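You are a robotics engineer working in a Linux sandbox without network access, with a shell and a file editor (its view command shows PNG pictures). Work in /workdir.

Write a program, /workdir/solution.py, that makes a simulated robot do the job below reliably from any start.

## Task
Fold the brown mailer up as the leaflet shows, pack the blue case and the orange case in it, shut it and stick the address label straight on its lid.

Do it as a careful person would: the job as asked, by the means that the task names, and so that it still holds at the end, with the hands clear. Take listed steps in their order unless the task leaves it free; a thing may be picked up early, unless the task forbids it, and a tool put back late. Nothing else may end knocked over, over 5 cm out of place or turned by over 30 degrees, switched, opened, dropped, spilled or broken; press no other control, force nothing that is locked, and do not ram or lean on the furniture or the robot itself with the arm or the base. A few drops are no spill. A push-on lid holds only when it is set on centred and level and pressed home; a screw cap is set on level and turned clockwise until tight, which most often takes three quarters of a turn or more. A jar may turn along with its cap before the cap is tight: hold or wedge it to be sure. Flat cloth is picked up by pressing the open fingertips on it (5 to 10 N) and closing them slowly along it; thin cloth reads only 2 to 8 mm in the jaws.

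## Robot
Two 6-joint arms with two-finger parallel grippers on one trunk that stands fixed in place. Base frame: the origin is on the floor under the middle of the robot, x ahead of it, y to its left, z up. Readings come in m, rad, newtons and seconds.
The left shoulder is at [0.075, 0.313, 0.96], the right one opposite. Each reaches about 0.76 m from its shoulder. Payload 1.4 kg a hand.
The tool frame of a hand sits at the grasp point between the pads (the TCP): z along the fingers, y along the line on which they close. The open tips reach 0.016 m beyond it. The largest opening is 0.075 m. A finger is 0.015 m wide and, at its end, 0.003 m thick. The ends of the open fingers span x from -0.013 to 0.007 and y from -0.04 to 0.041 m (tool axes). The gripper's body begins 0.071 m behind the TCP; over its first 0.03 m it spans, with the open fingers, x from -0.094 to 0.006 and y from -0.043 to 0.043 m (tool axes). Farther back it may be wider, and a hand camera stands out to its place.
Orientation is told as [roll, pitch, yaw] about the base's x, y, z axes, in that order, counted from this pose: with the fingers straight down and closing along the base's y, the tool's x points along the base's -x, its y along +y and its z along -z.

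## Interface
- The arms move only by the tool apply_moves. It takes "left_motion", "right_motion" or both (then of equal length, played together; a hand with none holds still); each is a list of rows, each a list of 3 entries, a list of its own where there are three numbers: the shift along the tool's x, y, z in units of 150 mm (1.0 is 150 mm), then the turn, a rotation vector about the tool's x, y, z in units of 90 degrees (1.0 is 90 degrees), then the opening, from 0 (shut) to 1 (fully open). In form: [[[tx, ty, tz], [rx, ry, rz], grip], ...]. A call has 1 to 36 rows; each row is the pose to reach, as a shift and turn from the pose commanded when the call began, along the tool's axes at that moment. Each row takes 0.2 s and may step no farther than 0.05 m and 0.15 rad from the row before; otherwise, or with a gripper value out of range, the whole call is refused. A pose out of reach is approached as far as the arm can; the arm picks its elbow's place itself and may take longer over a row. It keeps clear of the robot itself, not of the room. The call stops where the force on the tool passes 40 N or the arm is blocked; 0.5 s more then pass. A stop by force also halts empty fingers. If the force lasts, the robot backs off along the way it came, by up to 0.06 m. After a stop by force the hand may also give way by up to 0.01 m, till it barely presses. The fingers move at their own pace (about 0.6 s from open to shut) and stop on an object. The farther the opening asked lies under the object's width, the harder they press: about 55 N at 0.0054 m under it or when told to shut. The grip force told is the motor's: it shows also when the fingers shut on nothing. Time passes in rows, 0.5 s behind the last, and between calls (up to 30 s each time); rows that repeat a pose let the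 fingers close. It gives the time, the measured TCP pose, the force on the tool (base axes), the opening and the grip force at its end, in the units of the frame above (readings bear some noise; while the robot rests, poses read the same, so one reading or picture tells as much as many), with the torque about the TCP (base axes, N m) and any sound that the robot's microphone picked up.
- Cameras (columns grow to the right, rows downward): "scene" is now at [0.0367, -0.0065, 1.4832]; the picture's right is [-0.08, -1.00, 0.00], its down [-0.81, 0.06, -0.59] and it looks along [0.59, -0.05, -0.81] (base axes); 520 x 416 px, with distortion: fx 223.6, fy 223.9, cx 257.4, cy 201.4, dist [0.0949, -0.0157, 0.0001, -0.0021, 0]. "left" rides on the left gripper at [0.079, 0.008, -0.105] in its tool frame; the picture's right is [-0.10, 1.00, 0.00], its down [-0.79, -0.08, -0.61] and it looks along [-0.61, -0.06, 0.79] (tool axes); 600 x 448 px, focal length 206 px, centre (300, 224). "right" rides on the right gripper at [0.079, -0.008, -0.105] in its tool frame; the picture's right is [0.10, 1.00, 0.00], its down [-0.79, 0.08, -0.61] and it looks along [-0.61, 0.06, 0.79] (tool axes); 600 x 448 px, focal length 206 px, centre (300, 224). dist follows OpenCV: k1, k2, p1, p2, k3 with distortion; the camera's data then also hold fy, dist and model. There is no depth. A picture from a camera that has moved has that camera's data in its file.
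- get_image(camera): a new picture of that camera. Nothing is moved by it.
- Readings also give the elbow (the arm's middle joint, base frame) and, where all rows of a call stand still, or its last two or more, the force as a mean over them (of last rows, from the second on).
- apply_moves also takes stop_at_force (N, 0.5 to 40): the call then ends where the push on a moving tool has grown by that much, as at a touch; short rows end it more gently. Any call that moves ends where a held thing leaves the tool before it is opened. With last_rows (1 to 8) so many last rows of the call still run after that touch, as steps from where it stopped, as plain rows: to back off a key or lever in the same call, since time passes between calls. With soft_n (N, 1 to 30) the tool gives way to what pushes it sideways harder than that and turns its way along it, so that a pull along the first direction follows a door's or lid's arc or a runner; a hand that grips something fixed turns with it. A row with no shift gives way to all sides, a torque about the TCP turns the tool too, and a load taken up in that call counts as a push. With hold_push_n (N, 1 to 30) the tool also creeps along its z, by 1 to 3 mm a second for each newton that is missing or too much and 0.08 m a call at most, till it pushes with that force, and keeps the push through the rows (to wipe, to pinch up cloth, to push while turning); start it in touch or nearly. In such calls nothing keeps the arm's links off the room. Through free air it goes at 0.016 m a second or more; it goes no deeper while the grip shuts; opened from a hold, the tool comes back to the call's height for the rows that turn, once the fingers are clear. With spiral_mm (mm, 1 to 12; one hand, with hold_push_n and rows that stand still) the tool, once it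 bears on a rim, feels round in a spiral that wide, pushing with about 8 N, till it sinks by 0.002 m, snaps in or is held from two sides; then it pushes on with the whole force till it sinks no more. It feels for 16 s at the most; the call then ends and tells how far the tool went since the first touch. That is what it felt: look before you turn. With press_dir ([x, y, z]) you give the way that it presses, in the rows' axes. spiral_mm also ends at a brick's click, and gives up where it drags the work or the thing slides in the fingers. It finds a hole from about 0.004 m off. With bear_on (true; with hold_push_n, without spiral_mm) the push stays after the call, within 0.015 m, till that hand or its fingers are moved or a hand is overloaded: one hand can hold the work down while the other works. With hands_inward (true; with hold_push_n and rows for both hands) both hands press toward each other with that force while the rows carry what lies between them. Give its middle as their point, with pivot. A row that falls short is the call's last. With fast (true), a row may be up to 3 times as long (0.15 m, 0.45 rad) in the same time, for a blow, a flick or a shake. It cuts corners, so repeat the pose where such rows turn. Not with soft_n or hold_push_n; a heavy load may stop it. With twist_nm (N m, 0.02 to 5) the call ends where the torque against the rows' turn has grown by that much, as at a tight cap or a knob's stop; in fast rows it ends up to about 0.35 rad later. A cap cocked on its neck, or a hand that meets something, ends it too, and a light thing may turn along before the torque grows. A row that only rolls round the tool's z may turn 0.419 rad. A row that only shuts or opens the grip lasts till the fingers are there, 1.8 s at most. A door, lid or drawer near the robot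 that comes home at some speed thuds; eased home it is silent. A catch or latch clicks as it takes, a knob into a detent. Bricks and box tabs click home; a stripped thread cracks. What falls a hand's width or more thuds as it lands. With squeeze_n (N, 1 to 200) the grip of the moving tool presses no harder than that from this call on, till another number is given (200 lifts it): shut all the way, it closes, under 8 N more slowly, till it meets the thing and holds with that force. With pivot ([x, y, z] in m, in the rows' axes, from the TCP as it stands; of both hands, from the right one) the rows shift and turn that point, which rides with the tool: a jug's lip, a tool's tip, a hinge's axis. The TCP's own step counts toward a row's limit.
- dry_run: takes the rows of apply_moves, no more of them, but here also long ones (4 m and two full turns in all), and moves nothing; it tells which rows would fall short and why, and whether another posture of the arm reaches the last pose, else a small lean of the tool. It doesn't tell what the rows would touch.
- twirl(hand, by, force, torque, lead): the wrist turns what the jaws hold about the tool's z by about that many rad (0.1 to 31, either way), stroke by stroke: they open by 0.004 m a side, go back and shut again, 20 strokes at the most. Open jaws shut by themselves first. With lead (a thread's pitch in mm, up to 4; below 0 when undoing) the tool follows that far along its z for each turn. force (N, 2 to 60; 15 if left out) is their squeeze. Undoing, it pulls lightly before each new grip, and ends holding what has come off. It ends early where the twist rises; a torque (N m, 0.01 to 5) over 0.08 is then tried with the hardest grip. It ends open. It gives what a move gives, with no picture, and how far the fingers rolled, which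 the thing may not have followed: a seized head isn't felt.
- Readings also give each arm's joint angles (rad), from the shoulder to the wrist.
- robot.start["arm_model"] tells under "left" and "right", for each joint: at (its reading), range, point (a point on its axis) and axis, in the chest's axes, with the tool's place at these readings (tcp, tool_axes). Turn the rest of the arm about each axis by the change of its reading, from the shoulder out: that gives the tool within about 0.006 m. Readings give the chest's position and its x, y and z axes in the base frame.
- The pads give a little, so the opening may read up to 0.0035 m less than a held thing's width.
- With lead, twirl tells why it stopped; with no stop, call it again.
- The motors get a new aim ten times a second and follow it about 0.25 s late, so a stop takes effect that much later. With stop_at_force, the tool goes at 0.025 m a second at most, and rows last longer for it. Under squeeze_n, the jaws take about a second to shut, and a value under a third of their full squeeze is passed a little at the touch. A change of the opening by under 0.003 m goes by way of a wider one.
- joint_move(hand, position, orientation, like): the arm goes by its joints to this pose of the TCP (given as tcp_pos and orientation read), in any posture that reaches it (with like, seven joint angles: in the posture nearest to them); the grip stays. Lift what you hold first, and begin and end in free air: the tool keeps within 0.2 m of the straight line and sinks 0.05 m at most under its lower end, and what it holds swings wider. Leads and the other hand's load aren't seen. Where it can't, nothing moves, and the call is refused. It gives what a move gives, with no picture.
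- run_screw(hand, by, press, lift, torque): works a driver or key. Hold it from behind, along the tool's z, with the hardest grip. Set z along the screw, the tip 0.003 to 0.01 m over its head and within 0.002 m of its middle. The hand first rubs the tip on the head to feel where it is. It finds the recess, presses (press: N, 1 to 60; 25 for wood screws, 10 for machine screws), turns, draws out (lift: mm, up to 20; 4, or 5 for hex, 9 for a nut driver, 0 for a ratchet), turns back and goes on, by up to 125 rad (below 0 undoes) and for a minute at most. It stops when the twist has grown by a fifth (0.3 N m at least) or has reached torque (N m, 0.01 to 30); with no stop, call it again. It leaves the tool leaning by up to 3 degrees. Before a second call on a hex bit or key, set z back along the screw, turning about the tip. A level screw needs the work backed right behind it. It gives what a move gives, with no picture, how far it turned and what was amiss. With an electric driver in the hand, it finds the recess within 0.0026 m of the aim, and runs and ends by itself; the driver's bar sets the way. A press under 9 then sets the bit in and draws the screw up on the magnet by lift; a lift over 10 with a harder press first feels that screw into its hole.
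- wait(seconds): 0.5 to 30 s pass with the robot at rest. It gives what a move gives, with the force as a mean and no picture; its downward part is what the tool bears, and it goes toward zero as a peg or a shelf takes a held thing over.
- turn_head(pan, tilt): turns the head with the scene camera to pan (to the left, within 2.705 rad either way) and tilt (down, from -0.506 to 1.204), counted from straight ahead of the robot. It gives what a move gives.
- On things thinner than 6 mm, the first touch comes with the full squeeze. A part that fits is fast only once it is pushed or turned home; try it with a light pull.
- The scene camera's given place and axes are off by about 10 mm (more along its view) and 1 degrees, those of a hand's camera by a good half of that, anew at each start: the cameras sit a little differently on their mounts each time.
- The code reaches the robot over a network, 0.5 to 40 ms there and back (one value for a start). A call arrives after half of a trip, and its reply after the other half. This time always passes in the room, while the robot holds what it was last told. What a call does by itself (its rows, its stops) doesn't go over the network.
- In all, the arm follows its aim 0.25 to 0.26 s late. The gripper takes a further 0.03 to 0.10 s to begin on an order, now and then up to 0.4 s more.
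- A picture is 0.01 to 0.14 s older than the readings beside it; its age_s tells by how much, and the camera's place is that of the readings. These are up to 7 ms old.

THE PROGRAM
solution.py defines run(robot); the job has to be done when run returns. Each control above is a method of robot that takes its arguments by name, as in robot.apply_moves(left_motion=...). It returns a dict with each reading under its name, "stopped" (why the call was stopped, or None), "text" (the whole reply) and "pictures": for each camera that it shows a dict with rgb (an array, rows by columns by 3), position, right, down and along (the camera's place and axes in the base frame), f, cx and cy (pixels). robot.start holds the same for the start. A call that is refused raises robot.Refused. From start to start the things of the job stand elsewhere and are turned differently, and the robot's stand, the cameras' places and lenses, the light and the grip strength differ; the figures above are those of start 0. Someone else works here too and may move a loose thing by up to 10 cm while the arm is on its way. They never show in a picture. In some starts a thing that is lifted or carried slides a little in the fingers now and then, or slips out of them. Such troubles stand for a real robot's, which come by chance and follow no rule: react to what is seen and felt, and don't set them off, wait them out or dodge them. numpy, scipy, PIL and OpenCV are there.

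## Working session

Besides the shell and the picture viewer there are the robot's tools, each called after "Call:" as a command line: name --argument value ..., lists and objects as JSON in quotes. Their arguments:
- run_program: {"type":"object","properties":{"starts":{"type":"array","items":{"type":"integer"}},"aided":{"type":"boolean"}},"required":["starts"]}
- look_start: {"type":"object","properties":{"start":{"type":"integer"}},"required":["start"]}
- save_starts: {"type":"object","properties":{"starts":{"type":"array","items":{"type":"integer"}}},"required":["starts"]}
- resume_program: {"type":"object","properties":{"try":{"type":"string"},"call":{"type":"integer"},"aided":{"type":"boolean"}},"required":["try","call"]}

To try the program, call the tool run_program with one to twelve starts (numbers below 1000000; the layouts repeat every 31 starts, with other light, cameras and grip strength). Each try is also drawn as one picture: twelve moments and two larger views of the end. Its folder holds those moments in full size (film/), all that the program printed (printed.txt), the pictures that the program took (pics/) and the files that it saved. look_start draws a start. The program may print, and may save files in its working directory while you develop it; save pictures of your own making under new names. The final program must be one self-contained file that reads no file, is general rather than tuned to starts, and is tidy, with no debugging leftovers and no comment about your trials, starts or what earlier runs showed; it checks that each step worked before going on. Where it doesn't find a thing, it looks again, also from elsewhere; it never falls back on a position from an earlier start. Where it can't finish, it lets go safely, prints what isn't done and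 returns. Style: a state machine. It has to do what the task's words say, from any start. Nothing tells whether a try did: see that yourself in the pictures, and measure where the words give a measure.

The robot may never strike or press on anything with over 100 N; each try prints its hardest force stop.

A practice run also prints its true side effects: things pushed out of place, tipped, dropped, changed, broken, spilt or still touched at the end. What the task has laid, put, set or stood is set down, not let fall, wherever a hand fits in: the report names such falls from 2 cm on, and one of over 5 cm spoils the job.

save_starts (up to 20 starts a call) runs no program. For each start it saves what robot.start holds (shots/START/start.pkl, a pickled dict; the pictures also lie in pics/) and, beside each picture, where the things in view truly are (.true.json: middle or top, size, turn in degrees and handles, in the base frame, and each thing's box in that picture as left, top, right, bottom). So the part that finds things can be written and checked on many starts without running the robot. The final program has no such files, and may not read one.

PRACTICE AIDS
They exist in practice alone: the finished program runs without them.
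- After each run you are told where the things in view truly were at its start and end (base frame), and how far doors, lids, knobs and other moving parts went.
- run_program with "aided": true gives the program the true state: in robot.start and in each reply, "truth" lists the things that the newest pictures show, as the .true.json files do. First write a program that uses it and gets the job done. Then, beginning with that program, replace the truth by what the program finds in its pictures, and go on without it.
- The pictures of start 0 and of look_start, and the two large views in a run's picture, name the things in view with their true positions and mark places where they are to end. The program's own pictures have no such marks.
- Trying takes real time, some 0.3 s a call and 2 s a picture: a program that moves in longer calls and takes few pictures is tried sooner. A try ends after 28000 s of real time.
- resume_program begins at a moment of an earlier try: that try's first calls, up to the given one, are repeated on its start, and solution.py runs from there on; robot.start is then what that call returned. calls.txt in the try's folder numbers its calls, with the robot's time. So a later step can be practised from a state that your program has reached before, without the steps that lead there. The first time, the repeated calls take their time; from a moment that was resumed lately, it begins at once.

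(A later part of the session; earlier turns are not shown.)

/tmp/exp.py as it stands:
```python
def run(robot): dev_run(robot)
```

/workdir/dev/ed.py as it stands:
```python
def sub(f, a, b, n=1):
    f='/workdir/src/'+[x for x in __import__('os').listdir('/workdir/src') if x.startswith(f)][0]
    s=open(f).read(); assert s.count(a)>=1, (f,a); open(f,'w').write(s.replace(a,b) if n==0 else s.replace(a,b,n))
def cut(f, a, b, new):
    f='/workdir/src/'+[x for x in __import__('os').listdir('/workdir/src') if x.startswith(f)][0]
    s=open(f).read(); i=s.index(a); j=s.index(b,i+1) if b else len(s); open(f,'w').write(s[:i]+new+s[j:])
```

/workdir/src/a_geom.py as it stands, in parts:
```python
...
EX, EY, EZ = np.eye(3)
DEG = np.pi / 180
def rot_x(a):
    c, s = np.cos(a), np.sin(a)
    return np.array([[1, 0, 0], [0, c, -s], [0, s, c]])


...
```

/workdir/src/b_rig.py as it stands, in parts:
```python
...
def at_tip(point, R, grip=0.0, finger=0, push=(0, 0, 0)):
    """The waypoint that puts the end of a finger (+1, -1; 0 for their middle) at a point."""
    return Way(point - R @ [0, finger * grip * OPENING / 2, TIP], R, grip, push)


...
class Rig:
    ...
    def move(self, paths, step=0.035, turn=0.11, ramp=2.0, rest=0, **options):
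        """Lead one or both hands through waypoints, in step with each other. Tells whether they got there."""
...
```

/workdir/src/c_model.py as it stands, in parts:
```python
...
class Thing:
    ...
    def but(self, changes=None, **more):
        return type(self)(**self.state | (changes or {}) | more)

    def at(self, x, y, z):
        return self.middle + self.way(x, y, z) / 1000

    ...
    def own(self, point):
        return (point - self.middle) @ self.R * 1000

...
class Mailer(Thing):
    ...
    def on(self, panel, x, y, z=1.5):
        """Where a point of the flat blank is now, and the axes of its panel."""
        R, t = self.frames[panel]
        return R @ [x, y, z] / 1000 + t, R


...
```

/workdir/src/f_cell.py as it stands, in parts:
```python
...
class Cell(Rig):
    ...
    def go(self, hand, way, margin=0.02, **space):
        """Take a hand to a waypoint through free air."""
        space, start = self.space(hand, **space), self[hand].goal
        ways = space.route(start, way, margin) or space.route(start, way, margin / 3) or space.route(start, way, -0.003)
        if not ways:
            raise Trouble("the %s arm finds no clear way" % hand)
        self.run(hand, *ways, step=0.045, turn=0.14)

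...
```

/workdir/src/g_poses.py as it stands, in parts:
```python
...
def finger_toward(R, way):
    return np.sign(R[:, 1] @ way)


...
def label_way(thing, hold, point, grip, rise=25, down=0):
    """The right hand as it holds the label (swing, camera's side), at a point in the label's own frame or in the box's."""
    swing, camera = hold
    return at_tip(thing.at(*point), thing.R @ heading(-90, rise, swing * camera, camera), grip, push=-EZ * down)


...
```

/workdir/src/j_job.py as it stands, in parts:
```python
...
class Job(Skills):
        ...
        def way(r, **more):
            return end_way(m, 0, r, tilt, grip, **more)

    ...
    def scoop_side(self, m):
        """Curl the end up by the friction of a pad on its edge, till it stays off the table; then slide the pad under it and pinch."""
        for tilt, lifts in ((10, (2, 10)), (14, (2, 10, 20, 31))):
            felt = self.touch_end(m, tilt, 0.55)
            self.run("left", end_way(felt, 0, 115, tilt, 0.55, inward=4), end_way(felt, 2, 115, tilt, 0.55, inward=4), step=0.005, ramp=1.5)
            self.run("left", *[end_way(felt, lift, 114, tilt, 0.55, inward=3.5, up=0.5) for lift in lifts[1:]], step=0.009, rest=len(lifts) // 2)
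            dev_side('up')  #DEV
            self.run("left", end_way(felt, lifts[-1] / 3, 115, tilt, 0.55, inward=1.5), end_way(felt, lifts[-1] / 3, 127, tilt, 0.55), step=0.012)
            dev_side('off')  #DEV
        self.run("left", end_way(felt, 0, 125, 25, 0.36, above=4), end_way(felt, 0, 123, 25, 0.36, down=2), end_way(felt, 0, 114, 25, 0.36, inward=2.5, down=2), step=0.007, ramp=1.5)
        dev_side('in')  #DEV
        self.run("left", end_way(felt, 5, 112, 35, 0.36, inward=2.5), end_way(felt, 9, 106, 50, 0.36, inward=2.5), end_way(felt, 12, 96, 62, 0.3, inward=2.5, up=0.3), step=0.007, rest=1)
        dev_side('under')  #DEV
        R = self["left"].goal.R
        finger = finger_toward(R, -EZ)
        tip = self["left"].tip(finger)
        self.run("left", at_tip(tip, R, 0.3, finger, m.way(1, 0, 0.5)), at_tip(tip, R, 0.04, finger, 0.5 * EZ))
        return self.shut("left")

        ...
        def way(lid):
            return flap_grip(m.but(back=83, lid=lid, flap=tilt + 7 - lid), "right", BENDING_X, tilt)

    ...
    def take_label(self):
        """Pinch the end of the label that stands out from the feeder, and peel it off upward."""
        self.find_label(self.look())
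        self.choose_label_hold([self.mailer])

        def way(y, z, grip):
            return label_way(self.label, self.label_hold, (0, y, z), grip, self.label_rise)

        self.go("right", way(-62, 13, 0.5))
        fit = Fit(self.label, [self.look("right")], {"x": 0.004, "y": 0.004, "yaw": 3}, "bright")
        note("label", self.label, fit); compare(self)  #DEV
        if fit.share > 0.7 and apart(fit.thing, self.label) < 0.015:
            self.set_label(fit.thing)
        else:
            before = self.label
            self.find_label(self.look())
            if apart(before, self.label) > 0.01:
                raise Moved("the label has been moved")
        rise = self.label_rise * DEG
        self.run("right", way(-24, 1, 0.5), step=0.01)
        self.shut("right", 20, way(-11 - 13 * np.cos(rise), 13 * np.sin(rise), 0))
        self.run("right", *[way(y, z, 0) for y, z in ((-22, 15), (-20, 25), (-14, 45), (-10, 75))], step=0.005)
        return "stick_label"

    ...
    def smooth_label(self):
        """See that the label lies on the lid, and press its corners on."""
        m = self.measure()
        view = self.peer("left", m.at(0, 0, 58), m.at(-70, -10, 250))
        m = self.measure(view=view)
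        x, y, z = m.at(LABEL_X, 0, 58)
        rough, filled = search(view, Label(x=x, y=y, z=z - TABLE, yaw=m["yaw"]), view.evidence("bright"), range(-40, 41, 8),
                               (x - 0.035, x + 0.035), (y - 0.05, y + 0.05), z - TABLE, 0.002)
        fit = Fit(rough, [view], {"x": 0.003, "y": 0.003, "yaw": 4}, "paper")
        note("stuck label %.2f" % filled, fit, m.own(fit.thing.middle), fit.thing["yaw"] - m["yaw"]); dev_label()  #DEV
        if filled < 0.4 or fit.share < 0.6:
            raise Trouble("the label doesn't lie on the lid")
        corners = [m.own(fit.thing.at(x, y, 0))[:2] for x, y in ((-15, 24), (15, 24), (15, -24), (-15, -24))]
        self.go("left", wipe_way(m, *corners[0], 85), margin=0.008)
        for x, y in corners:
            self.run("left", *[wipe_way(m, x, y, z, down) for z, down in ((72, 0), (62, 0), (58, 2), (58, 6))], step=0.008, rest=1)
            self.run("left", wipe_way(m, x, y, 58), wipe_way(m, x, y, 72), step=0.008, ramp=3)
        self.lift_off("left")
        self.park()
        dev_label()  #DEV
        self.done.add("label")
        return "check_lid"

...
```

```bash
cd /workdir && for s in 64 72; do awk '/STATE take_label/{f=1} f' runs/123_start$s/log.txt | grep -v "STATE\|fit n" | cut -c1-150 | head -24; echo; done; awk '/STATE stick_label/{f=1} f' runs/123_start68/log.txt | cut -c1-190 | sed -n 1,60p | grep -v "fit n"
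```

```text
 736 label filled 0.35 0.83 <x 504 y -318 z 75 yaw -78> n54/0.93 sd 0.8 0.6 1.6
 736 label hold (0, 1) 35 room 20
 742 label <x 504 y -318 z 75 yaw -78> <x 507 y -315 z 75 yaw -78> n44/0.90 sd 1.6 0.9 1.9
 742 belief-truth  brow -1 -3 -0.9 addr -5 -3 -1.2
 744   .take_label r(387 -46 71) lag(2 -6 -5) g37.7  | m -3 2 -0 1d
 745   .shut r(387 -41 81) lag(2 -3 -1) g22.6  | m -3 2 -0 1d
 746   .shut r(388 -44 80) lag(3 -6 -3) g2.9  | m -3 2 -0 1d
 750   .take_label r(386 -29 147) lag(2 -3 -3) g0.4  | m -3 2 -0 1d
 750 TROUBLE Slipped('what the right hand held has slipped out') [('take_label', 2584), ('run', 962), ('run_both', 971)] back 91 flap 88 front 82 lbe 
 751   .ease r(385 -29 147) lag(1 -3 -3) g0.4  | m -3 2 -0 1d
 752   .lift_off r(385 -29 187) lag(1 -3 -3) g0.4  | m -3 2 -0 1d
 756 label filled 0.63 -0.45 <x 560 y -359 z 75 yaw -55> n0/0.00 sd 4.0 4.0 6.0
 761 peer room 29
 766 held label <x 463 y 51 z 98 yaw -80 pitch -30> <x 457 y 52 z 97 yaw -80 pitch -30> n43/0.91 sd 1.3 1.1 2.7 1.9 3.3 {'name': 'address label', 'cen
 768   .stick_labe r(20 -17 79) lag(2 -5 -8) g0.4  | m -4 3 -0 1d
 771   .stick_labe r(20 -20 63) lag(2 -3 1) g0.4  | m -4 3 -0 1d
 779   .stick_labe l(12 22 58) lag(-4 -1 -0) g0.1  | m -4 3 -0 1d
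 780   .stick_labe r(21 -20 65) lag(3 -3 -2) g12.0  | m -4 3 -0 1d
 782   .stick_labe r(20 -53 74) lag(2 -4 -6) g12.0  | m -4 3 -0 1d
 791   .stick_labe l(13 -2 58) lag(-3 26 0) g0.1  | m -4 3 -0 1d
 792   .ease l(18 -23 59) lag(2 5 1) g0.1  | m -4 3 -0 1d
 792   .lift_off l(13 -27 107) lag(-3 1 -1) g0.1  | m -4 3 -0 1d
 796 peer room 30
 804 stuck label 0.92 <x 459 y 43 z 58 yaw -82> n58/1.00 sd 0.6 0.6 1.4 [19.7  6.2 58. ] -0.941

 886 label filled 0.30 0.84 <x 356 y -252 z 75 yaw -71> n43/0.74 sd 0.9 0.6 1.7
 886 label hold (0, -1) 45 room 3
 891 label <x 356 y -252 z 75 yaw -71> <x 354 y -253 z 75 yaw -71> n49/0.96 sd 1.2 0.9 1.8
 891 belief-truth  brow -4 1 -0.1 addr -2 1 -0.5
 892   .take_label r(294 -187 76) lag(1 0 -0) g37.9  | m 1 3 -0 0d
 895   .shut r(294 -193 77) lag(2 -9 -7) g3.0  | m 1 3 -0 0d
 899   .take_label r(291 -174 151) lag(0 0 1) g0.0  | m 1 3 -0 0d
 899 TROUBLE Slipped('what the right hand held has slipped out') [('take_label', 2584), ('run', 962), ('run_both', 971)] back 91 flap 88 front 81 lbe 
 899   .ease r(291 -174 151) lag(0 0 1) g0.0  | m 1 3 -0 0d
 900   .lift_off r(291 -174 189) lag(0 -0 -1) g0.0  | m 1 3 -0 0d
 904 label filled 0.50 -0.49 <x 337 y -302 z 75 yaw -86> n3/0.05 sd 2.4 2.5 5.8
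 911 peer room 30
 916 held label <x 478 y 43 z 98 yaw -81 pitch -30> <x 482 y 46 z 98 yaw -83 pitch -31> n43/0.88 sd 1.5 1.1 2.7 2.2 3.3 {'name': 'address label', 'cen
 917   .stick_labe r(19 -23 84) lag(-0 -2 -3) g0.0  | m 3 3 -0 -0d
 920   .stick_labe r(20 -26 66) lag(1 0 4) g0.0  | m 3 3 -0 -0d
 929   .stick_labe l(16 19 57) lag(-0 -4 -1) g0.0  | m 3 3 -0 -0d
 930   .stick_labe r(21 -26 67) lag(2 0 0) g11.9  | m 3 3 -0 -0d
 932   .stick_labe r(21 -59 78) lag(0 -0 -2) g11.9  | m 3 3 -0 -0d
 941   .stick_labe l(16 -7 57) lag(0 21 -1) g0.0  | m 3 3 -0 -0d
 942   .ease l(20 -28 59) lag(4 -0 1) g0.0  | m 3 3 -0 -0d
 943   .lift_off l(17 -32 106) lag(1 -4 -2) g0.0  | m 3 3 -0 -0d
 947 peer room 30
 954 stuck label 0.86 <x 475 y 42 z 58 yaw -80> n58/1.00 sd 0.6 0.6 1.4 [19.4  5.7 58. ] 1.786
 954 true label [20.   4.9 56. ] turn 2.000 tilt 3 [0.795, 0.798]

 829 STATE stick_label #461 at <x 441 y 91 yaw -87 plate 0 front 82 z 0 roll 0 pitch 0 back 91 lid 90 flap 90> back 91 flap 88 front 81 lbe 89 lfe 90 li 98 lo 90 lt 81 lw 101 lid 91 rbe 89 r
 832 peer room 30
 837 held label <x 447 y 75 z 98 yaw -87 pitch -30> <x 444 y 80 z 97 yaw -86 pitch -30> n44/0.96 sd 1.3 1.0 2.6 1.9 3.2 {'name': 'address label', 'centre': [0.447, 0.083, 0.835], 'size': [0.
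 839   .stick_labe r(21 -15 85) lag(0 0 -2) g0.3  | m -3 1 -0 1d
 841   .stick_labe r(21 -21 61) lag(1 -2 -1) g0.3  | m -3 1 -0 1d
 849   .stick_labe l(15 20 57) lag(-1 -3 -1) g0.1  | m -3 1 -0 1d
 850   .stick_labe r(22 -20 66) lag(2 -0 -1) g12.4  | m -3 1 -0 1d
 852   .stick_labe r(21 -53 79) lag(1 -1 -1) g12.4  | m -3 1 -0 1d
 855    >> right hand out of reach, approached as far as the arm can: row 4 (row 4: the arm would meet the other arm; short by 0.012 m and 0.052 rad)
 856    >> right hand out of reach, approached as far as the arm can: row 1 (row 1: the arm would meet the other arm; short by 0.017 m and 0.017 rad)
 857    >> right hand out of reach, approached as far as the arm can: row 1 (row 1: the arm would meet the other arm; short by 0.023 m and 0.052 rad)
 857   .go r(-30 -36 145) lag(-531 135 -99) g58.8  | m -3 1 -0 1d
 857 TROUBLE Trouble('a move was stopped: out of reach') [('stick_label', 2621), ('park', 986), ('go', 981), ('run', 962), ('run_both', 973)] back 91 flap 88 front 81 lbe 89 lfe 90 li 98 lo 
 857 STATE review_label #474 at <x 441 y 90 yaw -87 plate 0 front 82 z 0 roll 0 pitch 0 back 91 lid 90 flap 90> back 91 flap 88 front 81 lbe 89 lfe 90 li 98 lo 90 lt 81 lw 101 lid 91 rbe 89 
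 859   .withdraw l(-12 30 107) lag(1 -1 -2) g0.1  | m -3 1 -0 1d
 863   .ease r(-32 -35 148) lag(-1 1 4) g58.8  | m -3 1 -0 1d
 864   .lift_off r(-31 -36 185) lag(-0 -0 1) g58.8  | m -3 1 -0 1d
 869 label filled 0.49 -0.37 <x 525 y -296 z 75 yaw -175> n1/0.02 sd 3.0 4.0 5.6
 869 STATE smooth_label #480 at <x 441 y 90 yaw -87 plate 0 front 82 z 0 roll 0 pitch 0 back 91 lid 90 flap 90> back 91 flap 88 front 82 lbe 89 lfe 90 li 98 lo 90 lt 81 lw 101 lid 91 rbe 89 
 869 peer room 30
 877 stuck label 0.87 <x 443 y 69 z 58 yaw -87> n58/1.00 sd 0.6 0.6 1.4 [20.9  1.5 58. ] -0.368
 877 true label [22.1  0.5 56. ] turn 0.000 tilt 3 [0.795, 0.798]
 882   .smooth_lab l(5 22 57) lag(-1 -4 -1) g0.0  | m -3 2 -0 1d
 883   .smooth_lab l(5 22 70) lag(-1 -4 -2) g0.0  | m -3 2 -0 1d
 885   .smooth_lab l(36 21 57) lag(-0 -4 -1) g0.0  | m -3 2 -0 1d
 887   .smooth_lab l(37 20 68) lag(1 -5 -4) g0.0  | m -3 2 -0 1d
 890   .smooth_lab l(34 -27 56) lag(-2 -4 -2) g0.0  | m -3 2 -0 1d
 891   .smooth_lab l(35 -26 70) lag(-0 -3 -2) g0.0  | m -3 2 -0 1d
 893   .smooth_lab l(4 -26 56) lag(-1 -4 -2) g0.0  | m -3 2 -0 1d
 895   .smooth_lab l(5 -24 69) lag(-1 -2 -3) g0.0  | m -3 2 -0 1d
 896   .ease l(5 -24 69) lag(-1 -2 -3) g0.0  | m -3 2 -0 1d
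 896   .lift_off l(5 -25 101) lag(-1 -2 -1) g0.0  | m -3 2 -0 1d
 900 true label [22.1  0.5 55. ] turn 0.000 tilt 3 [0.794, 0.798]
 900 STATE check_lid #495 at <x 440 y 90 yaw -87 plate 0 front 82 z 0 roll 0 pitch 0 back 91 lid 90 flap 90> back 91 flap 88 front 82 lbe 89 lfe 90 li 98 lo 90 lt 81 lw 100 lid 91 rbe 89 rfe
 900 peer room 30
 905 gaping 0.0 slit 0.0
 910 DONE back 91 flap 88 front 82 lbe 89 lfe 90 li 98 lo 90 lt 81 lw 100 lid 91 rbe 89 rfe 90 ri 99 ro 90 rt 80 rw 101
```

```bash
cd /workdir && grep -n "class Feeder" -A4 src/c_model.py; cat src/b_rig.py; sed -n 1,75p src/f_cell.py
```

```text
94:class Feeder(Block):
95-    SIZE = np.array([0.12, 0.118, 0.075])
96-
97-
98-class Label(Block):


# ---------------------------------------------------------------- moving the arms

OPENING = 0.075
TIP = 0.016
STIFFNESS = np.array([80.0, 80.0, 80.0, 11.0, 10.0, 10.0])
FRICTION_LAG = np.array([3.0, 7.5, 6.0, 4.5, 4.5, 4.5]) * 1e-3
USUAL_OFFSETS, USUAL_SHIFT = np.array([0, -0.03, 0.01, 0, 0, 0]), np.array([0.004, 0, -0.001])


class Trouble(Exception):
    """A step could not be done."""


class Slipped(Trouble):
    """A held thing has left the jaws."""


class Way:
    """A waypoint: true tool position and axes, the opening, and the force that the fingertips are to exert."""

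    def __init__(self, p, R, grip, push=(0, 0, 0)):
        self.p, self.R, self.grip, self.push = np.array(p, float), R, grip, np.array(push, float)

    @property
    def tip(self):
        return self.p + self.R[:, 2] * TIP

    def back(self, distance, grip=None):
        """The waypoint drawn back along the fingers, with no push."""
        return self.but(-self.R[:, 2] * distance, grip, (0, 0, 0))

    def but(self, shift=(0, 0, 0), grip=None, push=None):
        return Way(self.p + shift, self.R, self.grip if grip is None else grip, self.push if push is None else push)

    def toward(self, other, t):
        return Way(self.p + (other.p - self.p) * t, self.R @ rot(rotvec(self.R.T @ other.R) * t),
                   self.grip + (other.grip - self.grip) * t, self.push + (other.push - self.push) * t)


def at_tip(point, R, grip=0.0, finger=0, push=(0, 0, 0)):
    """The waypoint that puts the end of a finger (+1, -1; 0 for their middle) at a point."""
    return Way(point - R @ [0, finger * grip * OPENING / 2, TIP], R, grip, push)


def in_steps(last, goals, step, turn, ramp=1.0):
    """Rows (a waypoint for each hand) that lead through others with no more than a given shift, turn and change of force."""
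    rows = []
    for goal in goals:
        n = max(max(np.linalg.norm(way.p - last[h].p) / step, np.linalg.norm(rotvec(last[h].R.T @ way.R)) / turn,
                    np.linalg.norm(way.push - last[h].push) / ramp) for h, way in goal.items())
        n = max(1, int(np.ceil(n - 1e-6)))
        rows += [{h: last[h].toward(way, k / n) for h, way in goal.items()} for k in range(1, n + 1)]
        last = goal
    return rows


class Arm:
    """One arm: what it was last told, how its readings map to where it truly is, and the width of what it holds."""

    def __init__(self, hand, reply):
        self.hand = hand
        self.offsets, self.shift = USUAL_OFFSETS, USUAL_SHIFT
        self.mount_p, self.mount_R = np.zeros(3), np.eye(3)
        self.trend = np.zeros(6)
        self.holds, self.taken_at, self.load = 0.0, None, None
        self.update(reply)
        self.resync(self.gap / OPENING)

    def update(self, reply):
        h = self.hand
        self.read = (np.array(reply[h + "_tcp_pos"], float),
                     Rotation.from_euler("xyz", reply[h + "_orientation"]).as_matrix() @ DOWN)
        self.force = np.array(reply[h + "_wrist_force"], float)
        self.gap, self.squeeze = float(reply[h + "_finger_gap"]), float(reply[h + "_grip_force"])

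    def resync(self, grip):
        self.told = self.read
        self.goal = Way(*self.pose, min(grip, 1.0))
        self.last_q = joints_for(self.hand, *self.read)

    @property
    def pose(self):
        p, R = chain(self.hand, sagged(self.hand, joints_for(self.hand, *self.read)) + self.offsets)[:2]
        return p + self.shift, R

    @property
    def now(self):
        return Way(*self.pose, min(self.gap / OPENING, 1.0))

    def tip(self, finger=0):
        p, R = self.pose
        return p + R @ [0, finger * self.gap / 2, TIP]

    def stiffness(self, way):
        """The force that each metre of lag at the fingertips stands for."""
        p, R, points, axes = chain(self.hand, joints_for(self.hand, way.p, way.R))
        levers = np.cross(axes, way.tip - points)
        return np.linalg.inv(levers.T @ (levers / STIFFNESS[:, None]))

    def exerted(self):
        """The force at the fingertips, going by their lag."""
        return self.goal.push + self.stiffness(self.goal) @ (self.goal.tip - self.tip())

    def joint_margin(self, way):
        """How far the arm is from the end of its joints' range at a waypoint, both as it is read and in truth.
        A quarter metre of reach counts as a radian."""
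        (read, read_reach), (true, true_reach) = (solve_joints(self.hand, way.p - shift, way.R) for shift in (self.shift, 0))
        q = np.array([read - self.offsets, true])
        return min(np.delete(q - Q_LOW, 2, 1).min(), (Q_HIGH - q).min(), 4 * read_reach, 4 * true_reach)

    def aims(self, way):
        """The joint angles to ask for at a waypoint, allowing for the joints' offsets and softness."""
        q = joints_for(self.hand, way.p - self.shift, way.R)
        p, R, points, axes = chain(self.hand, q)
        torque = np.sum(axes * np.cross(p + R[:, 2] * TIP - points, way.push), 1)
        return 2 * q - sagged(self.hand, q) - self.offsets + torque / STIFFNESS

    def order(self, way):
        """The pose to command next for a waypoint, allowing for the joints' friction too."""
        if self.joint_margin(way) < -0.06:
            raise Trouble("a pose is out of the %s arm's reach" % self.hand)
        q = self.aims(way)
        self.trend = np.clip(self.trend + (q - self.last_q) / FRICTION_LAG, -1, 1)
        self.last_q = q
        return chain(self.hand, np.clip(q + self.trend * FRICTION_LAG, Q_LOW + 0.01, Q_HIGH - 0.01))[:2]


class Rig:
    """Both arms and the cameras."""

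    def __init__(self, robot):
        self.robot = robot
        self.reply = robot.start
        self.clicked = False
        self.arms = {h: Arm(h, robot.start) for h in HANDS}

    def __getitem__(self, hand):
        return self.arms[hand]

    def take(self, reply):
        self.reply = reply
        self.clicked |= "heard: click" in reply["text"]
        for arm in self.arms.values():
            arm.update(reply)
        dev_reply(self, reply)  #DEV

    def wait(self, seconds):
        self.take(self.robot.wait(seconds=seconds))

    def move(self, paths, step=0.035, turn=0.11, ramp=2.0, rest=0, **options):
        """Lead one or both hands through waypoints, in step with each other. Tells whether they got there."""
        paths = {h: path if isinstance(path, list) else [path] for h, path in paths.items()}
        goals = [{h: path[min(i, len(path) - 1)] for h, path in paths.items()} for i in range(max(map(len, paths.values())))]
        ways = in_steps({h: self[h].goal for h in paths}, goals, step, turn, ramp)
        rows = [{h: Way(*self[h].order(way[h]), way[h].grip) for h in paths} for way in ways + ways[-1:] * rest]
        while rows:
            rows = in_steps({h: Way(*self[h].told, self[h].goal.grip) for h in rows[0]}, rows, 0.049, 0.148)
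            played = self._play(rows[:36], options)
            if not played:
                dev_moved(self, paths, False)  #DEV
                return False
            if self.reply["stopped"]:
                held = {h: Way(*arm.order(arm.goal), arm.goal.grip) for h, arm in self.arms.items() if h not in paths}
                rows, played = [held | row for row in rows], played - 1
            rows = rows[played:]
        dev_moved(self, paths, True)  #DEV
        for h in paths:
            self[h].goal = goals[-1][h]
        return True

    def _play(self, rows, options):
        """Play up to 36 rows. Tells how many of them were begun, or 0 if it is no use going on."""
        motion = {}
        for h in rows[0]:
            p, R = self[h].told
            motion[h + "_motion"] = [[(R.T @ (row[h].p - p) / 0.15).tolist(), (rotvec(R.T @ row[h].R) / (np.pi / 2)).tolist(),
                                      float(np.clip(row[h].grip, 0, 1))] for row in rows]
        self.take(self.robot.apply_moves(**motion, **options))
        text = self.reply["text"]
        stop = re.search(r"stopped in row (\d+)", text)
        short = re.search(r"\(row (\d+): [^;]*; short by ([\d.]+) m and ([\d.]+) rad", text)
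        if not self.reply["stopped"] and not short:
            for h, row in rows[-1].items():
                self[h].told = row.p, row.R
            return len(rows)
        last = int((stop or short)[1]) if stop or short else len(rows)
        for h, row in rows[last - 1].items():
            self[h].resync(row.grip)
        if not self.reply["stopped"]:
            return last if float(short[2]) < 0.02 and float(short[3]) < 0.12 else 0
        for arm in self.arms.values():
            arm.told = arm.read
        loose = re.search(r"\((\w+) hand\): the held thing left the tool", text)
        return last if loose and self[loose[1]].gap >= 0.25 * self[loose[1]].holds else 0


# ---------------------------------------------------------------- the robot at its table

CASES = ("blue", "orange")
FINGER_ENDS = np.array([[0.005, -0.039, TIP], [0.005, 0.039, TIP]])
SHIFT_PER_WRIST_OFFSET = np.array([0.19, 0, -0.04])
LOOSE = {"x": 0.006, "y": 0.006, "yaw": 3}
ADRIFT = {"x": 0.008, "y": 0.008, "z": 0.012, "yaw": 2, "roll": 3, "pitch": 3}


def lean(tilt, toward):
    """The way that the fingers point when the wrist leans by some degrees toward an azimuth."""
    return rot_z(toward * DEG) @ rot_y(tilt * DEG) @ -EZ


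def leanings(tilts, step=20):
    """Tool axes of many kinds, each with how far it leans."""
    return [(tilt, aim(lean(tilt, toward), rot_z(camera * DEG)[:, 0])) for tilt in tilts
            for toward in (range(0, 360, step) if tilt else [0]) for camera in range(0, 360, step)]


def camera_of(picture):
    return np.array(picture["position"], float), np.array([picture["right"], picture["down"], picture["along"]], float).T


class Cell(Rig):
    """The robot together with what it knows of the things on its table."""

    def __init__(self, robot):
        super().__init__(robot)
        self.mailer = self.bench = self.feeder = self.label = self.scene_camera = None
        self.cases, self.warmth, self.lens = {}, {}, {}
        for hand in HANDS:
            (p, R), (at, axes) = self[hand].read, camera_of(robot.start["pictures"][hand])
            self.lens[hand] = R.T @ (at - p), R.T @ axes

    # ------------------------------------------------------------ going places

    def obstacles(self, but=()):
        things = self.cases | {"feeder": self.feeder, "bench": self.bench}
        return {name: thing for name, thing in things.items() if thing is not None and name not in but}

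    def space(self, hand, mailer=None, other=None, but=()):
        return Space(self[hand], self.obstacles(but), None if "mailer" in but else mailer or self.mailer,
                     None if "other arm" in but else other or self[OTHER[hand]].now)

    def run(self, hand, *ways, **options):
        """Lead one hand through waypoints that nothing should stop it on."""
        self.run_both({hand: list(ways)}, **options)

    def run_both(self, paths, **options):
        arrived = self.move(paths, **options)
        for hand, arm in self.arms.items():
            if arm.goal.grip:
                arm.holds = 0.0
            elif arm.gap < 0.25 * arm.holds:
                arm.holds = 0.0
                raise Slipped("what the %s hand held has slipped out" % hand)
        if not arrived:
            raise Trouble("a move was stopped: %s" % (self.reply["stopped"] or "out of reach"))

    def go(self, hand, way, margin=0.02, **space):
        """Take a hand to a waypoint through free air."""
        space, start = self.space(hand, **space), self[hand].goal
        ways = space.route(start, way, margin) or space.route(start, way, margin / 3) or space.route(start, way, -0.003)
        if not ways:
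            raise Trouble("the %s arm finds no clear way" % hand)
        self.run(hand, *ways, step=0.045, turn=0.14)

    def park(self, *hands):
        for hand in hands or HANDS:
            if not self.parked(hand):
                self.go(hand, PARK[hand])
```

View /workdir/runs/123_start70/pics/498_right.png

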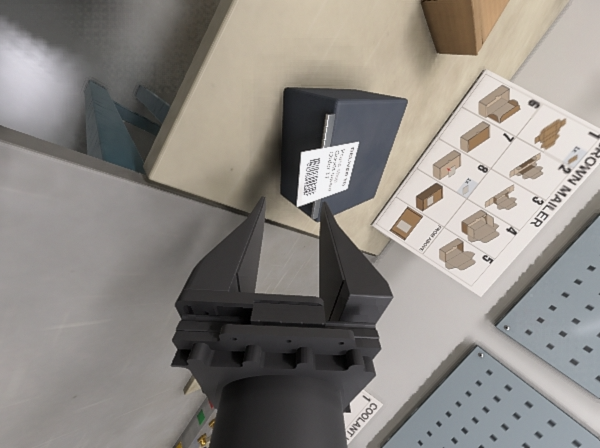

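```bash
cd /workdir && grep -n -B7 -A3 "passed its limit" runs/123_start68/log.txt | grep -v STATE | cut -c1-200 | head -50; grep -n -B5 -A3 "passed its limit" runs/123_start66/log.txt | cut -c1-200 | head -20; grep -h " press 14\| press 16" runs/123_*/log.txt | cut -c1-60 | tr '\n' ';'
```

```text
75- 209   side up 23.3 11.0 9.9 end 62.7
76- 210   .scoop_side l(-187 -27 29) lag(-2 -3 -0) g41.1 li 1 lo 7 lt 1 | m -2 1 -0 0d
77- 210   side off 7.1 1.1 1.2 end 16.5
78- 213   .scoop_side l(-179 -25 7) lag(4 -1 0) g27.1  | m -2 1 -0 0d
79- 213   side in 5.0 0.3 0.5 end 10.8
80- 215   .scoop_side l(-177 -25 27) lag(-8 -1 -4) g23.0 lo 11 | m -2 1 -0 0d
81- 215   side under 10.6 1.4 1.0 end 23.5
82: 216    >> stopped in row 2 (right hand): the force on the tool passed its limit at 40 N (the readings are from after the stop); the commanded pose is now the measured one
83- 216   .scoop_side l(-180 -26 24) lag(2 -1 5) g3.3 li 9 lo 6 lt 8 | m -2 1 -0 0d
84: 216 TROUBLE Trouble('a move was stopped: stopped in row 2 (right hand): the force on the tool passed its limit at 40 N (the readings are from after the stop); the [('pinch_side', 2063), ('scoop_si
86- 218   .withdraw l(-181 -27 72) lag(-1 -1 -2) g14.6 li 0 lt 0 | m -2 1 -0 1d
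87- 223   .withdraw r(67 -27 54) lag(5 -1 -4) g0.0  | m -1 1 -0 1d
--
115- 252   side up 26.5 8.0 7.0 end 63.6
116- 253   .scoop_side l(-193 -29 27) lag(-1 -5 -2) g41.3 li 1 lo 9 lt 1 | m -3 3 -0 0d
117- 253   side off 9.3 1.3 1.3 end 21.1
118- 256   .scoop_side l(-183 -25 6) lag(6 -1 -1) g27.1 lo 6 | m -3 3 -0 0d
119- 256   side in 5.7 -0.3 -0.1 end 11.0
120- 258   .scoop_side l(-178 -25 30) lag(-2 -1 -2) g22.8 lo 12 | m -3 3 -0 0d
121- 258   side under 11.5 1.4 1.1 end 25.4
122: 259    >> stopped in row 2 (right hand): the force on the tool passed its limit at 40 N (the readings are from after the stop); the commanded pose is now the measured one
123- 259   .scoop_side l(-182 -25 26) lag(1 0 5) g2.2 li 12 lo 4 lt 11 | m -3 2 1 0d
124: 259 TROUBLE Trouble('a move was stopped: stopped in row 2 (right hand): the force on the tool passed its limit at 40 N (the readings are from after the stop); the [('pinch_side', 2063), ('scoop_s
126- 261   .withdraw l(-183 -27 72) lag(-1 -2 -4) g13.2 li 1 lo 7 lt 0 | m -3 2 -0 0d
127- 266   .withdraw r(72 -25 57) lag(6 -1 -2) g0.2  | m -2 2 1 1d
183- 392   .seat_side l(-81 -1 20) lag(-1 -1 -1) g8.9 li 107 lt 74 | m 3 0 1 -0d
184- 395   .seat_side l(-78 -3 13) lag(2 -3 6) g8.8  | m 3 0 -0 -0d
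185- 396   .seat_side l(-79 -1 18) lag(1 -1 8) g8.8  | m 3 0 -0 -0d
186- 397   .seat_side l(-78 4 20) lag(2 4 10) g13.9  | m 3 0 -0 -0d
187- 400   .seat_side l(-79 2 21) lag(1 2 0) g8.5 li 104 lt 76 | m 3 0 -0 -0d
188: 401    >> stopped in row 7 (left hand): the force on the tool passed its limit at 40 N (the readings are from after the stop); the commanded pose is now the measured one
189- 401   .seat_side l(-80 -12 4) lag(0 -12 -3) g10.4 li 101 | m 3 2 1 -0d
190- 403    >> stopped in row 1 (left hand): the held thing left the tool; the commanded pose is now the measured one
191- 404   .seat_side l(-80 -7 6) lag(0 -7 -4) g9.4 lt 79 | m 4 4 -0 -0d
 234 press 14 [ 0.3 -2.2 16.2]; 291 press 16 [ 1.1 -0.4 15.9]; 174 press 14 [-1.8 -0.3 14.8]; 232 press 16 [ 0.3 -1.9 15. ]; 186 press 14 [-0.6  0.6 15.7]; 254 press 16 [-0.5 -1.2 15.1]; 201 press 14 [-0.5  0.2 15.6]; 258 press 16 [-0.9  0.6 16.9]; 208 press 14 [ 0.3 -1.1 14.7]; 296 press 16 [ 0.3 -0.2 16.4]; 191 press 14 [-1.3 -1.9 16.6]; 259 press 16 [ 0.3 -1.8 14.2]; 252 press 14 [-0.8  0.2 16.3]; 319 press 16 [ 0.6 -0.3 15.5]; 195 press 14 [ 0.3 -1.8 16.6]; 239 press 14 [-0.7 -0.6 18.1]; 282 press 14 [ 0.  -1.2 17.7]; 347 press 16 [-0.1 -0.5 16.2]; 189 press 14 [-0.3 -1.1 15.2]; 246 press 16 [ 1.1  0.2 15.9]; 202 press 14 [-1.6 -1.8 15.1]; 270 press 16 [-0.6 -0.1 15.7]; 261 press 14 [-1.1  0.  13.7]; 323 press 16 [ 1.6 -0.3 17.4]; 283 press 14 [-0.2 -1.1 15.6]; 340 press 16 [ 0.8  0.1 14.6];
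```

```bash
cd /workdir && cat src/g_poses.py; cat dev/ed.py
```

```text
# ---------------------------------------------------------------- waypoints on the mailer (degrees and millimetres)

FRONT_GRASP = (42, 19, 33)
HANG = {"roll": 17, "pitch": -32}
SIDE_SWING = {"left": 25, "right": 28}
FLAP_LEAN = {"left": 32, "right": 44}
BENDING_X = -6
FORK = 0.41
PACKING_LEAN = 25
CASE_LEANS = (25, 10, 40, -5, 55, -20, -35)


def heading(azimuth, rise, swing=0, camera=1):
    """Tool axes with one pad above the other: the wrist lies toward an azimuth, raised, then swung toward the camera's side."""
    return rot_z(azimuth * DEG) @ aim(lean(90 - rise, 0), EY * camera) @ rot_y(-swing * DEG)


def across(hand, forward, outward):
    """Tool axes with the jaws across the front and back of the box, leaning to its front and to the hand's own side."""
    s = -SIDE[hand]
    return rot_x(forward * DEG) @ rot_y(s * outward * DEG) @ aim(-EZ, s * EX)


def astride(hand, outward, forward):
    """Tool axes with the jaws across a side wall, leaning to the hand's own side and to the front."""
    return rot_y(-SIDE[hand] * outward * DEG) @ rot_x(forward * DEG) @ aim(-EZ, -EY)


def finger_toward(R, way):
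    return np.sign(R[:, 1] @ way)


def turned(way, point, vector, shift=(0, 0, 0)):
    Q = rot(vector)
    return Way(point + Q @ (way.p - point) + shift, Q @ way.R, way.grip, way.push)


def side_folds(hand, outer, rolled):
    """The folds of a side: its outer wall, and the two creases that roll the inner wall over it."""
    return {hand + " outer": outer, hand + " top": rolled / 2, hand + " inner": rolled / 2}


def side_done(hand):
    return side_folds(hand, 90, 180) | {hand + " front ear": 89, hand + " back ear": 89, "back": 83}


def end_way(m, lift, r, tilt, grip, above=0, inward=0, up=0, down=0):
    """The left hand's lower fingertip at the end of the flat left side, which is lifted by an angle."""
    along, normal = rot_y(lift * DEG) @ -EX, rot_y(lift * DEG) @ EZ
    R = m.R @ heading(180, 90 - tilt)
    return at_tip(m.at(*[-FLOOR_X, -24, 1.5] + along * r + normal * above), R, grip, finger_toward(R, -EZ),
                  m.way(*normal * up - along * inward - EZ * down))


def hanging(m):
    """The blank as it hangs from the left hand, with its flap on the table and its front wall up in the air."""
    return m.but(HANG, propped=1)


def lifted_way(m):
    """The left hand holding the hanging blank by the end of its left side."""
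    return at_tip(m.at(-184, -22, 8), m.R @ rot_x(-2 * DEG) @ heading(180, 3), push=(0, 0, 0.3))


def front_way(m, grasp, push=(0, 0)):
    """The right hand on the front wall, wherever the folds put that. The push is to the back and up."""
    x, r, swing = grasp
    point, Q = m.on("front", x, -FLOOR_Y - r)
    return at_tip(point, Q @ heading(-90, 0, swing), push=m.way(0, *push))


def spun(m, to, t):
    """The mailer part of the way to another place, turning about the middle of its back crease."""
    return m.placed((0, FLOOR_Y), m.at(0, FLOOR_Y, 0) * (1 - t) + to.at(0, FLOOR_Y, 0) * t, m["yaw"] + (to["yaw"] - m["yaw"]) * t)


def swung_back(m, to, t):
    """The mailer, held by its front wall, part of the way from being creased to another place: it turns first."""
    place = m.placed((0, FLOOR_Y), spun(m, to, t ** 4).at(0, FLOOR_Y, 0), m["yaw"] + (to["yaw"] - m["yaw"]) * t)
    return place.but(plate=84 - 36 * t ** 0.5, front=2, z=0.01)


def side_way(m, hand, outer, rolled, tilt, r=38, y=-8, off=6, above=0, grip=0, press=0, pull=(0, 0)):
    """A fingertip on the outside of a side's inner wall, r from its crease. The pull is outward and up."""
    s = -SIDE[hand]
    point, Q = m.but(side_folds(hand, outer, rolled)).on(hand + " inner", s * (145 + r), y, -off)
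    R = m.R @ astride(hand, tilt, SIDE_SWING[hand])
    return at_tip(point + EZ * above / 1000, R, grip, finger_toward(R, m.R @ rot_y(s * tilt * DEG) @ EX * -s),
                  Q[:, 2] * press + m.way(s * pull[0], 0, pull[1]))


def roll_way(m, hand, rolled, r, outside, pull):
    """One fingertip on the inner wall of an upright side, and the other one some way outside the side."""
    inside = abs(m.own(side_way(m, hand, 92, rolled, 0, r, off=0).tip)[0])
    return side_way(m, hand, 92, rolled, 0, r, off=0, grip=(85 + outside - inside) / 75, pull=pull)


def side_grip(m, hand, grip=0):
    """The jaws round a finished side wall; higher and more from the front if the lid's wing is in the way."""
    y, z, forward = (-10, 38, 50) if m[hand + " wing"] > 45 else (0, 14, 25)
    return at_tip(m.at(-SIDE[hand] * 80, y, z), m.R @ astride(hand, 0, forward), grip)


def case_grip(case, grip, forward=PACKING_LEAN):
    """The jaws round a case, leaning along it."""
    return at_tip(case.at(0, 0, 8), case.R @ astride("left", 0, forward), grip)


def flap_slope(m):
    """How far the tuck flap leans forward."""
    return m["back"] + m["lid"] + m["flap"] - 90


def flap_grip(m, hand, x, tilt, grip=0.0, push=(0, 0)):
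    """The jaws round the tuck flap, near its crease. The push is to the back and up."""
    point = m.on("flap", x, FLAP_Y + 12 + 2.5 * grip)[0]
    return at_tip(point, m.R @ across(hand, tilt, FLAP_LEAN[hand]), grip, push=m.way(0, *push))


def flap_press(m, tilt, grip, off=2, press=0, down=0):
    """The left hand's front fingertip on the outside of the tuck flap."""
    point, Q = m.on("flap", -12, FLAP_Y + 37, -off)
    R = m.R @ across("left", tilt, 35)
    return at_tip(point, R, grip, finger_toward(R, m.way(0, -1, 0)), Q[:, 2] * press - EZ * down)


def flap_span(m, tilt, grip, inward=0, onward=0):
    """The left hand's front fingertip on the tuck flap and its other one on the lid, which keeps the flap bent.
    The push is toward the lid's crease and round it."""
    (root, F), (crease, Q) = m.on("flap", -12, FLAP_Y, 0), m.on("lid", -12, FLAP_Y, 0)
    R = m.R @ across("left", tilt, 35)
    front = finger_toward(R, m.way(0, -1, 0))
    r = (crease - root + front * R[:, 1] * grip * OPENING) @ Q[:, 2] / (F[:, 1] @ Q[:, 2])
    return at_tip(root + F[:, 1] * r, R, grip, front, Q[:, 2] * onward - Q[:, 1] * inward)


def flap_touch(m, lid, off=0, press=0):
    """The right hand's closed fingertips on the tucked flap, where the notch of the front wall bares it."""
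    point, Q = m.but(back=88, lid=lid, flap=92).on("flap", 0, FLAP_Y + 8, -off)
    return at_tip(point, m.R @ across("right", 60, 40), push=Q[:, 2] * press)


def lid_press(m, off=0, press=0):
    """The right hand's closed fingertips on the lid."""
    point, Q = m.on("lid", 45, LID_Y + 75, -off)
    return at_tip(point, m.R @ across("right", 0, 40), push=Q[:, 2] * press)


def label_way(thing, hold, point, grip, rise=25, down=0):
    """The right hand as it holds the label (swing, camera's side), at a point in the label's own frame or in the box's."""
    swing, camera = hold
    return at_tip(thing.at(*point), thing.R @ heading(-90, rise, swing * camera, camera), grip, push=-EZ * down)


def wipe_way(m, x, y, z, down=0):
    return at_tip(m.at(x, y, z), m.R @ aim(lean(30, 160), -EX), push=-EZ * down)
def sub(f, a, b, n=1):
    f='/workdir/src/'+[x for x in __import__('os').listdir('/workdir/src') if x.startswith(f)][0]
    s=open(f).read(); assert s.count(a)>=1, (f,a); open(f,'w').write(s.replace(a,b) if n==0 else s.replace(a,b,n))
def cut(f, a, b, new):
    f='/workdir/src/'+[x for x in __import__('os').listdir('/workdir/src') if x.startswith(f)][0]
    s=open(f).read(); i=s.index(a); j=s.index(b,i+1) if b else len(s); open(f,'w').write(s[:i]+new+s[j:])
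```

```bash
cd /workdir && python - <<'E'
exec(open('/workdir/dev/ed.py').read())
sub('g', '''def wipe_way(''', '''def label_pinch(label, hold, rise, bend, grip, depth):
    """The right hand's lower fingertip some depth under the end of the label, which is bent up about the feeder's edge."""
    R = label_way(label, hold, (0, 0, 0), grip, rise).R
    point = [0, -11, 0] + rot_x(-bend * DEG) @ [0, -24, 0] + rot_x(-rise * DEG) @ [0, depth, 0]
    return at_tip(label.at(*point), R, grip, finger_toward(R, -EZ))


def wipe_way(''')
cut('j', '''        rise = self.label_rise * DEG
''', '''        self.run("right", *[way(y, z, 0) for y, z in ((-22, 15)''', '''        misses = min(self.visits["take_label"] - 1, 2)
        pinch = partial(label_pinch, self.label, self.label_hold, self.label_rise)
        under = pinch(-18 - 6 * misses, 0.6, 11 + 2 * misses)
        self.run("right", under.but(self.label.way(0, -0.016, 0)), under, step=0.01, rest=1)
        self.run("right", pinch(self.label_rise / 2, 0.3, 11 + 2 * misses), step=0.006)
        self.run("right", pinch(self.label_rise, 0, 11 + 2 * misses), rest=6, squeeze_n=20)
''')
sub('j', '''        self.run("left", at_tip(tip, R, 0.3, finger, m.way(1, 0, 0.5)), at_tip(tip, R, 0.04, finger, 0.5 * EZ))
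''', '''        self.move({"left": [at_tip(tip, R, 0.3, finger, m.way(1, 0, 0.5)), at_tip(tip, R, 0.04, finger, 0.5 * EZ)]})
''')
sub('j', '''        corners = [m.own(fit.thing.at(x, y, 0))[:2] for x, y in ((-15, 24), (15, 24), (15, -24), (-15, -24))]
        self.go("left", wipe_way(m, *corners[0], 85), margin=0.008)
        for x, y in corners:''', '''        spots = [m.own(fit.thing.at(x, y, 0))[:2] for x, y in ((0, 0), (-15, 24), (15, 24), (15, -24), (-15, -24))]
        self.go("left", wipe_way(m, *spots[0], 85), margin=0.008)
        for x, y in spots:''')
sub('j', 'See that the label lies on the lid, and press its corners on.', 'See that the label lies on the lid, and press its middle and its corners on.')
E
head -30 src/a_geom.py; grep -h -A1 "  .shut r" runs/123_*/log.txt | tail -0; for d in runs/123_*; do awk '/STATE take_label/{f=1} f' $d/log.txt | grep "\.shut r" | awk '{print $8,$9}' | tr '\n' ' ' | cut -c1-100; echo; done
```

```text
import re
from collections import Counter
from contextlib import suppress
from functools import cached_property

import cv2
import numpy as np
from scipy.ndimage import gaussian_filter1d
from scipy.optimize import least_squares
from scipy.sparse.csgraph import dijkstra
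from scipy.spatial.transform import Rotation

# ---------------------------------------------------------------- geometry

TABLE = 0.74
HANDS = ("left", "right")
SIDE = {"left": 1, "right": -1}
OTHER = {"left": "right", "right": "left"}
DOWN = np.diag([-1.0, 1.0, -1.0])
EX, EY, EZ = np.eye(3)
DEG = np.pi / 180


def rot_x(a):
    c, s = np.cos(a), np.sin(a)
    return np.array([[1, 0, 0], [0, c, -s], [0, s, c]])


def rot_y(a):
    c, s = np.cos(a), np.sin(a)
-2) g22.4 2) g0.3 

2) g20.1 1) g0.5 1) g0.5 1) g0.5 1) g0.5 1) g0.5 

7) g19.0 5) g0.5 

-1) g22.6 -3) g2.9 

-2) g19.7 -1) g0.3 

0) g0.2 

3) g22.3 2) g0.9 

-4) g20.2 -0) g0.2 

1) g21.9 -0) g0.3 

4) g22.1 5) g0.1 6) g14.3 6) g0.1 6) g0.1 6) g0.1 6) g0.1 6) g0.1 5) g19.5 5) g0.0 6) g16.6 7) g0.2 

2) g10.4 3) g0.3 

-7) g3.0 
```

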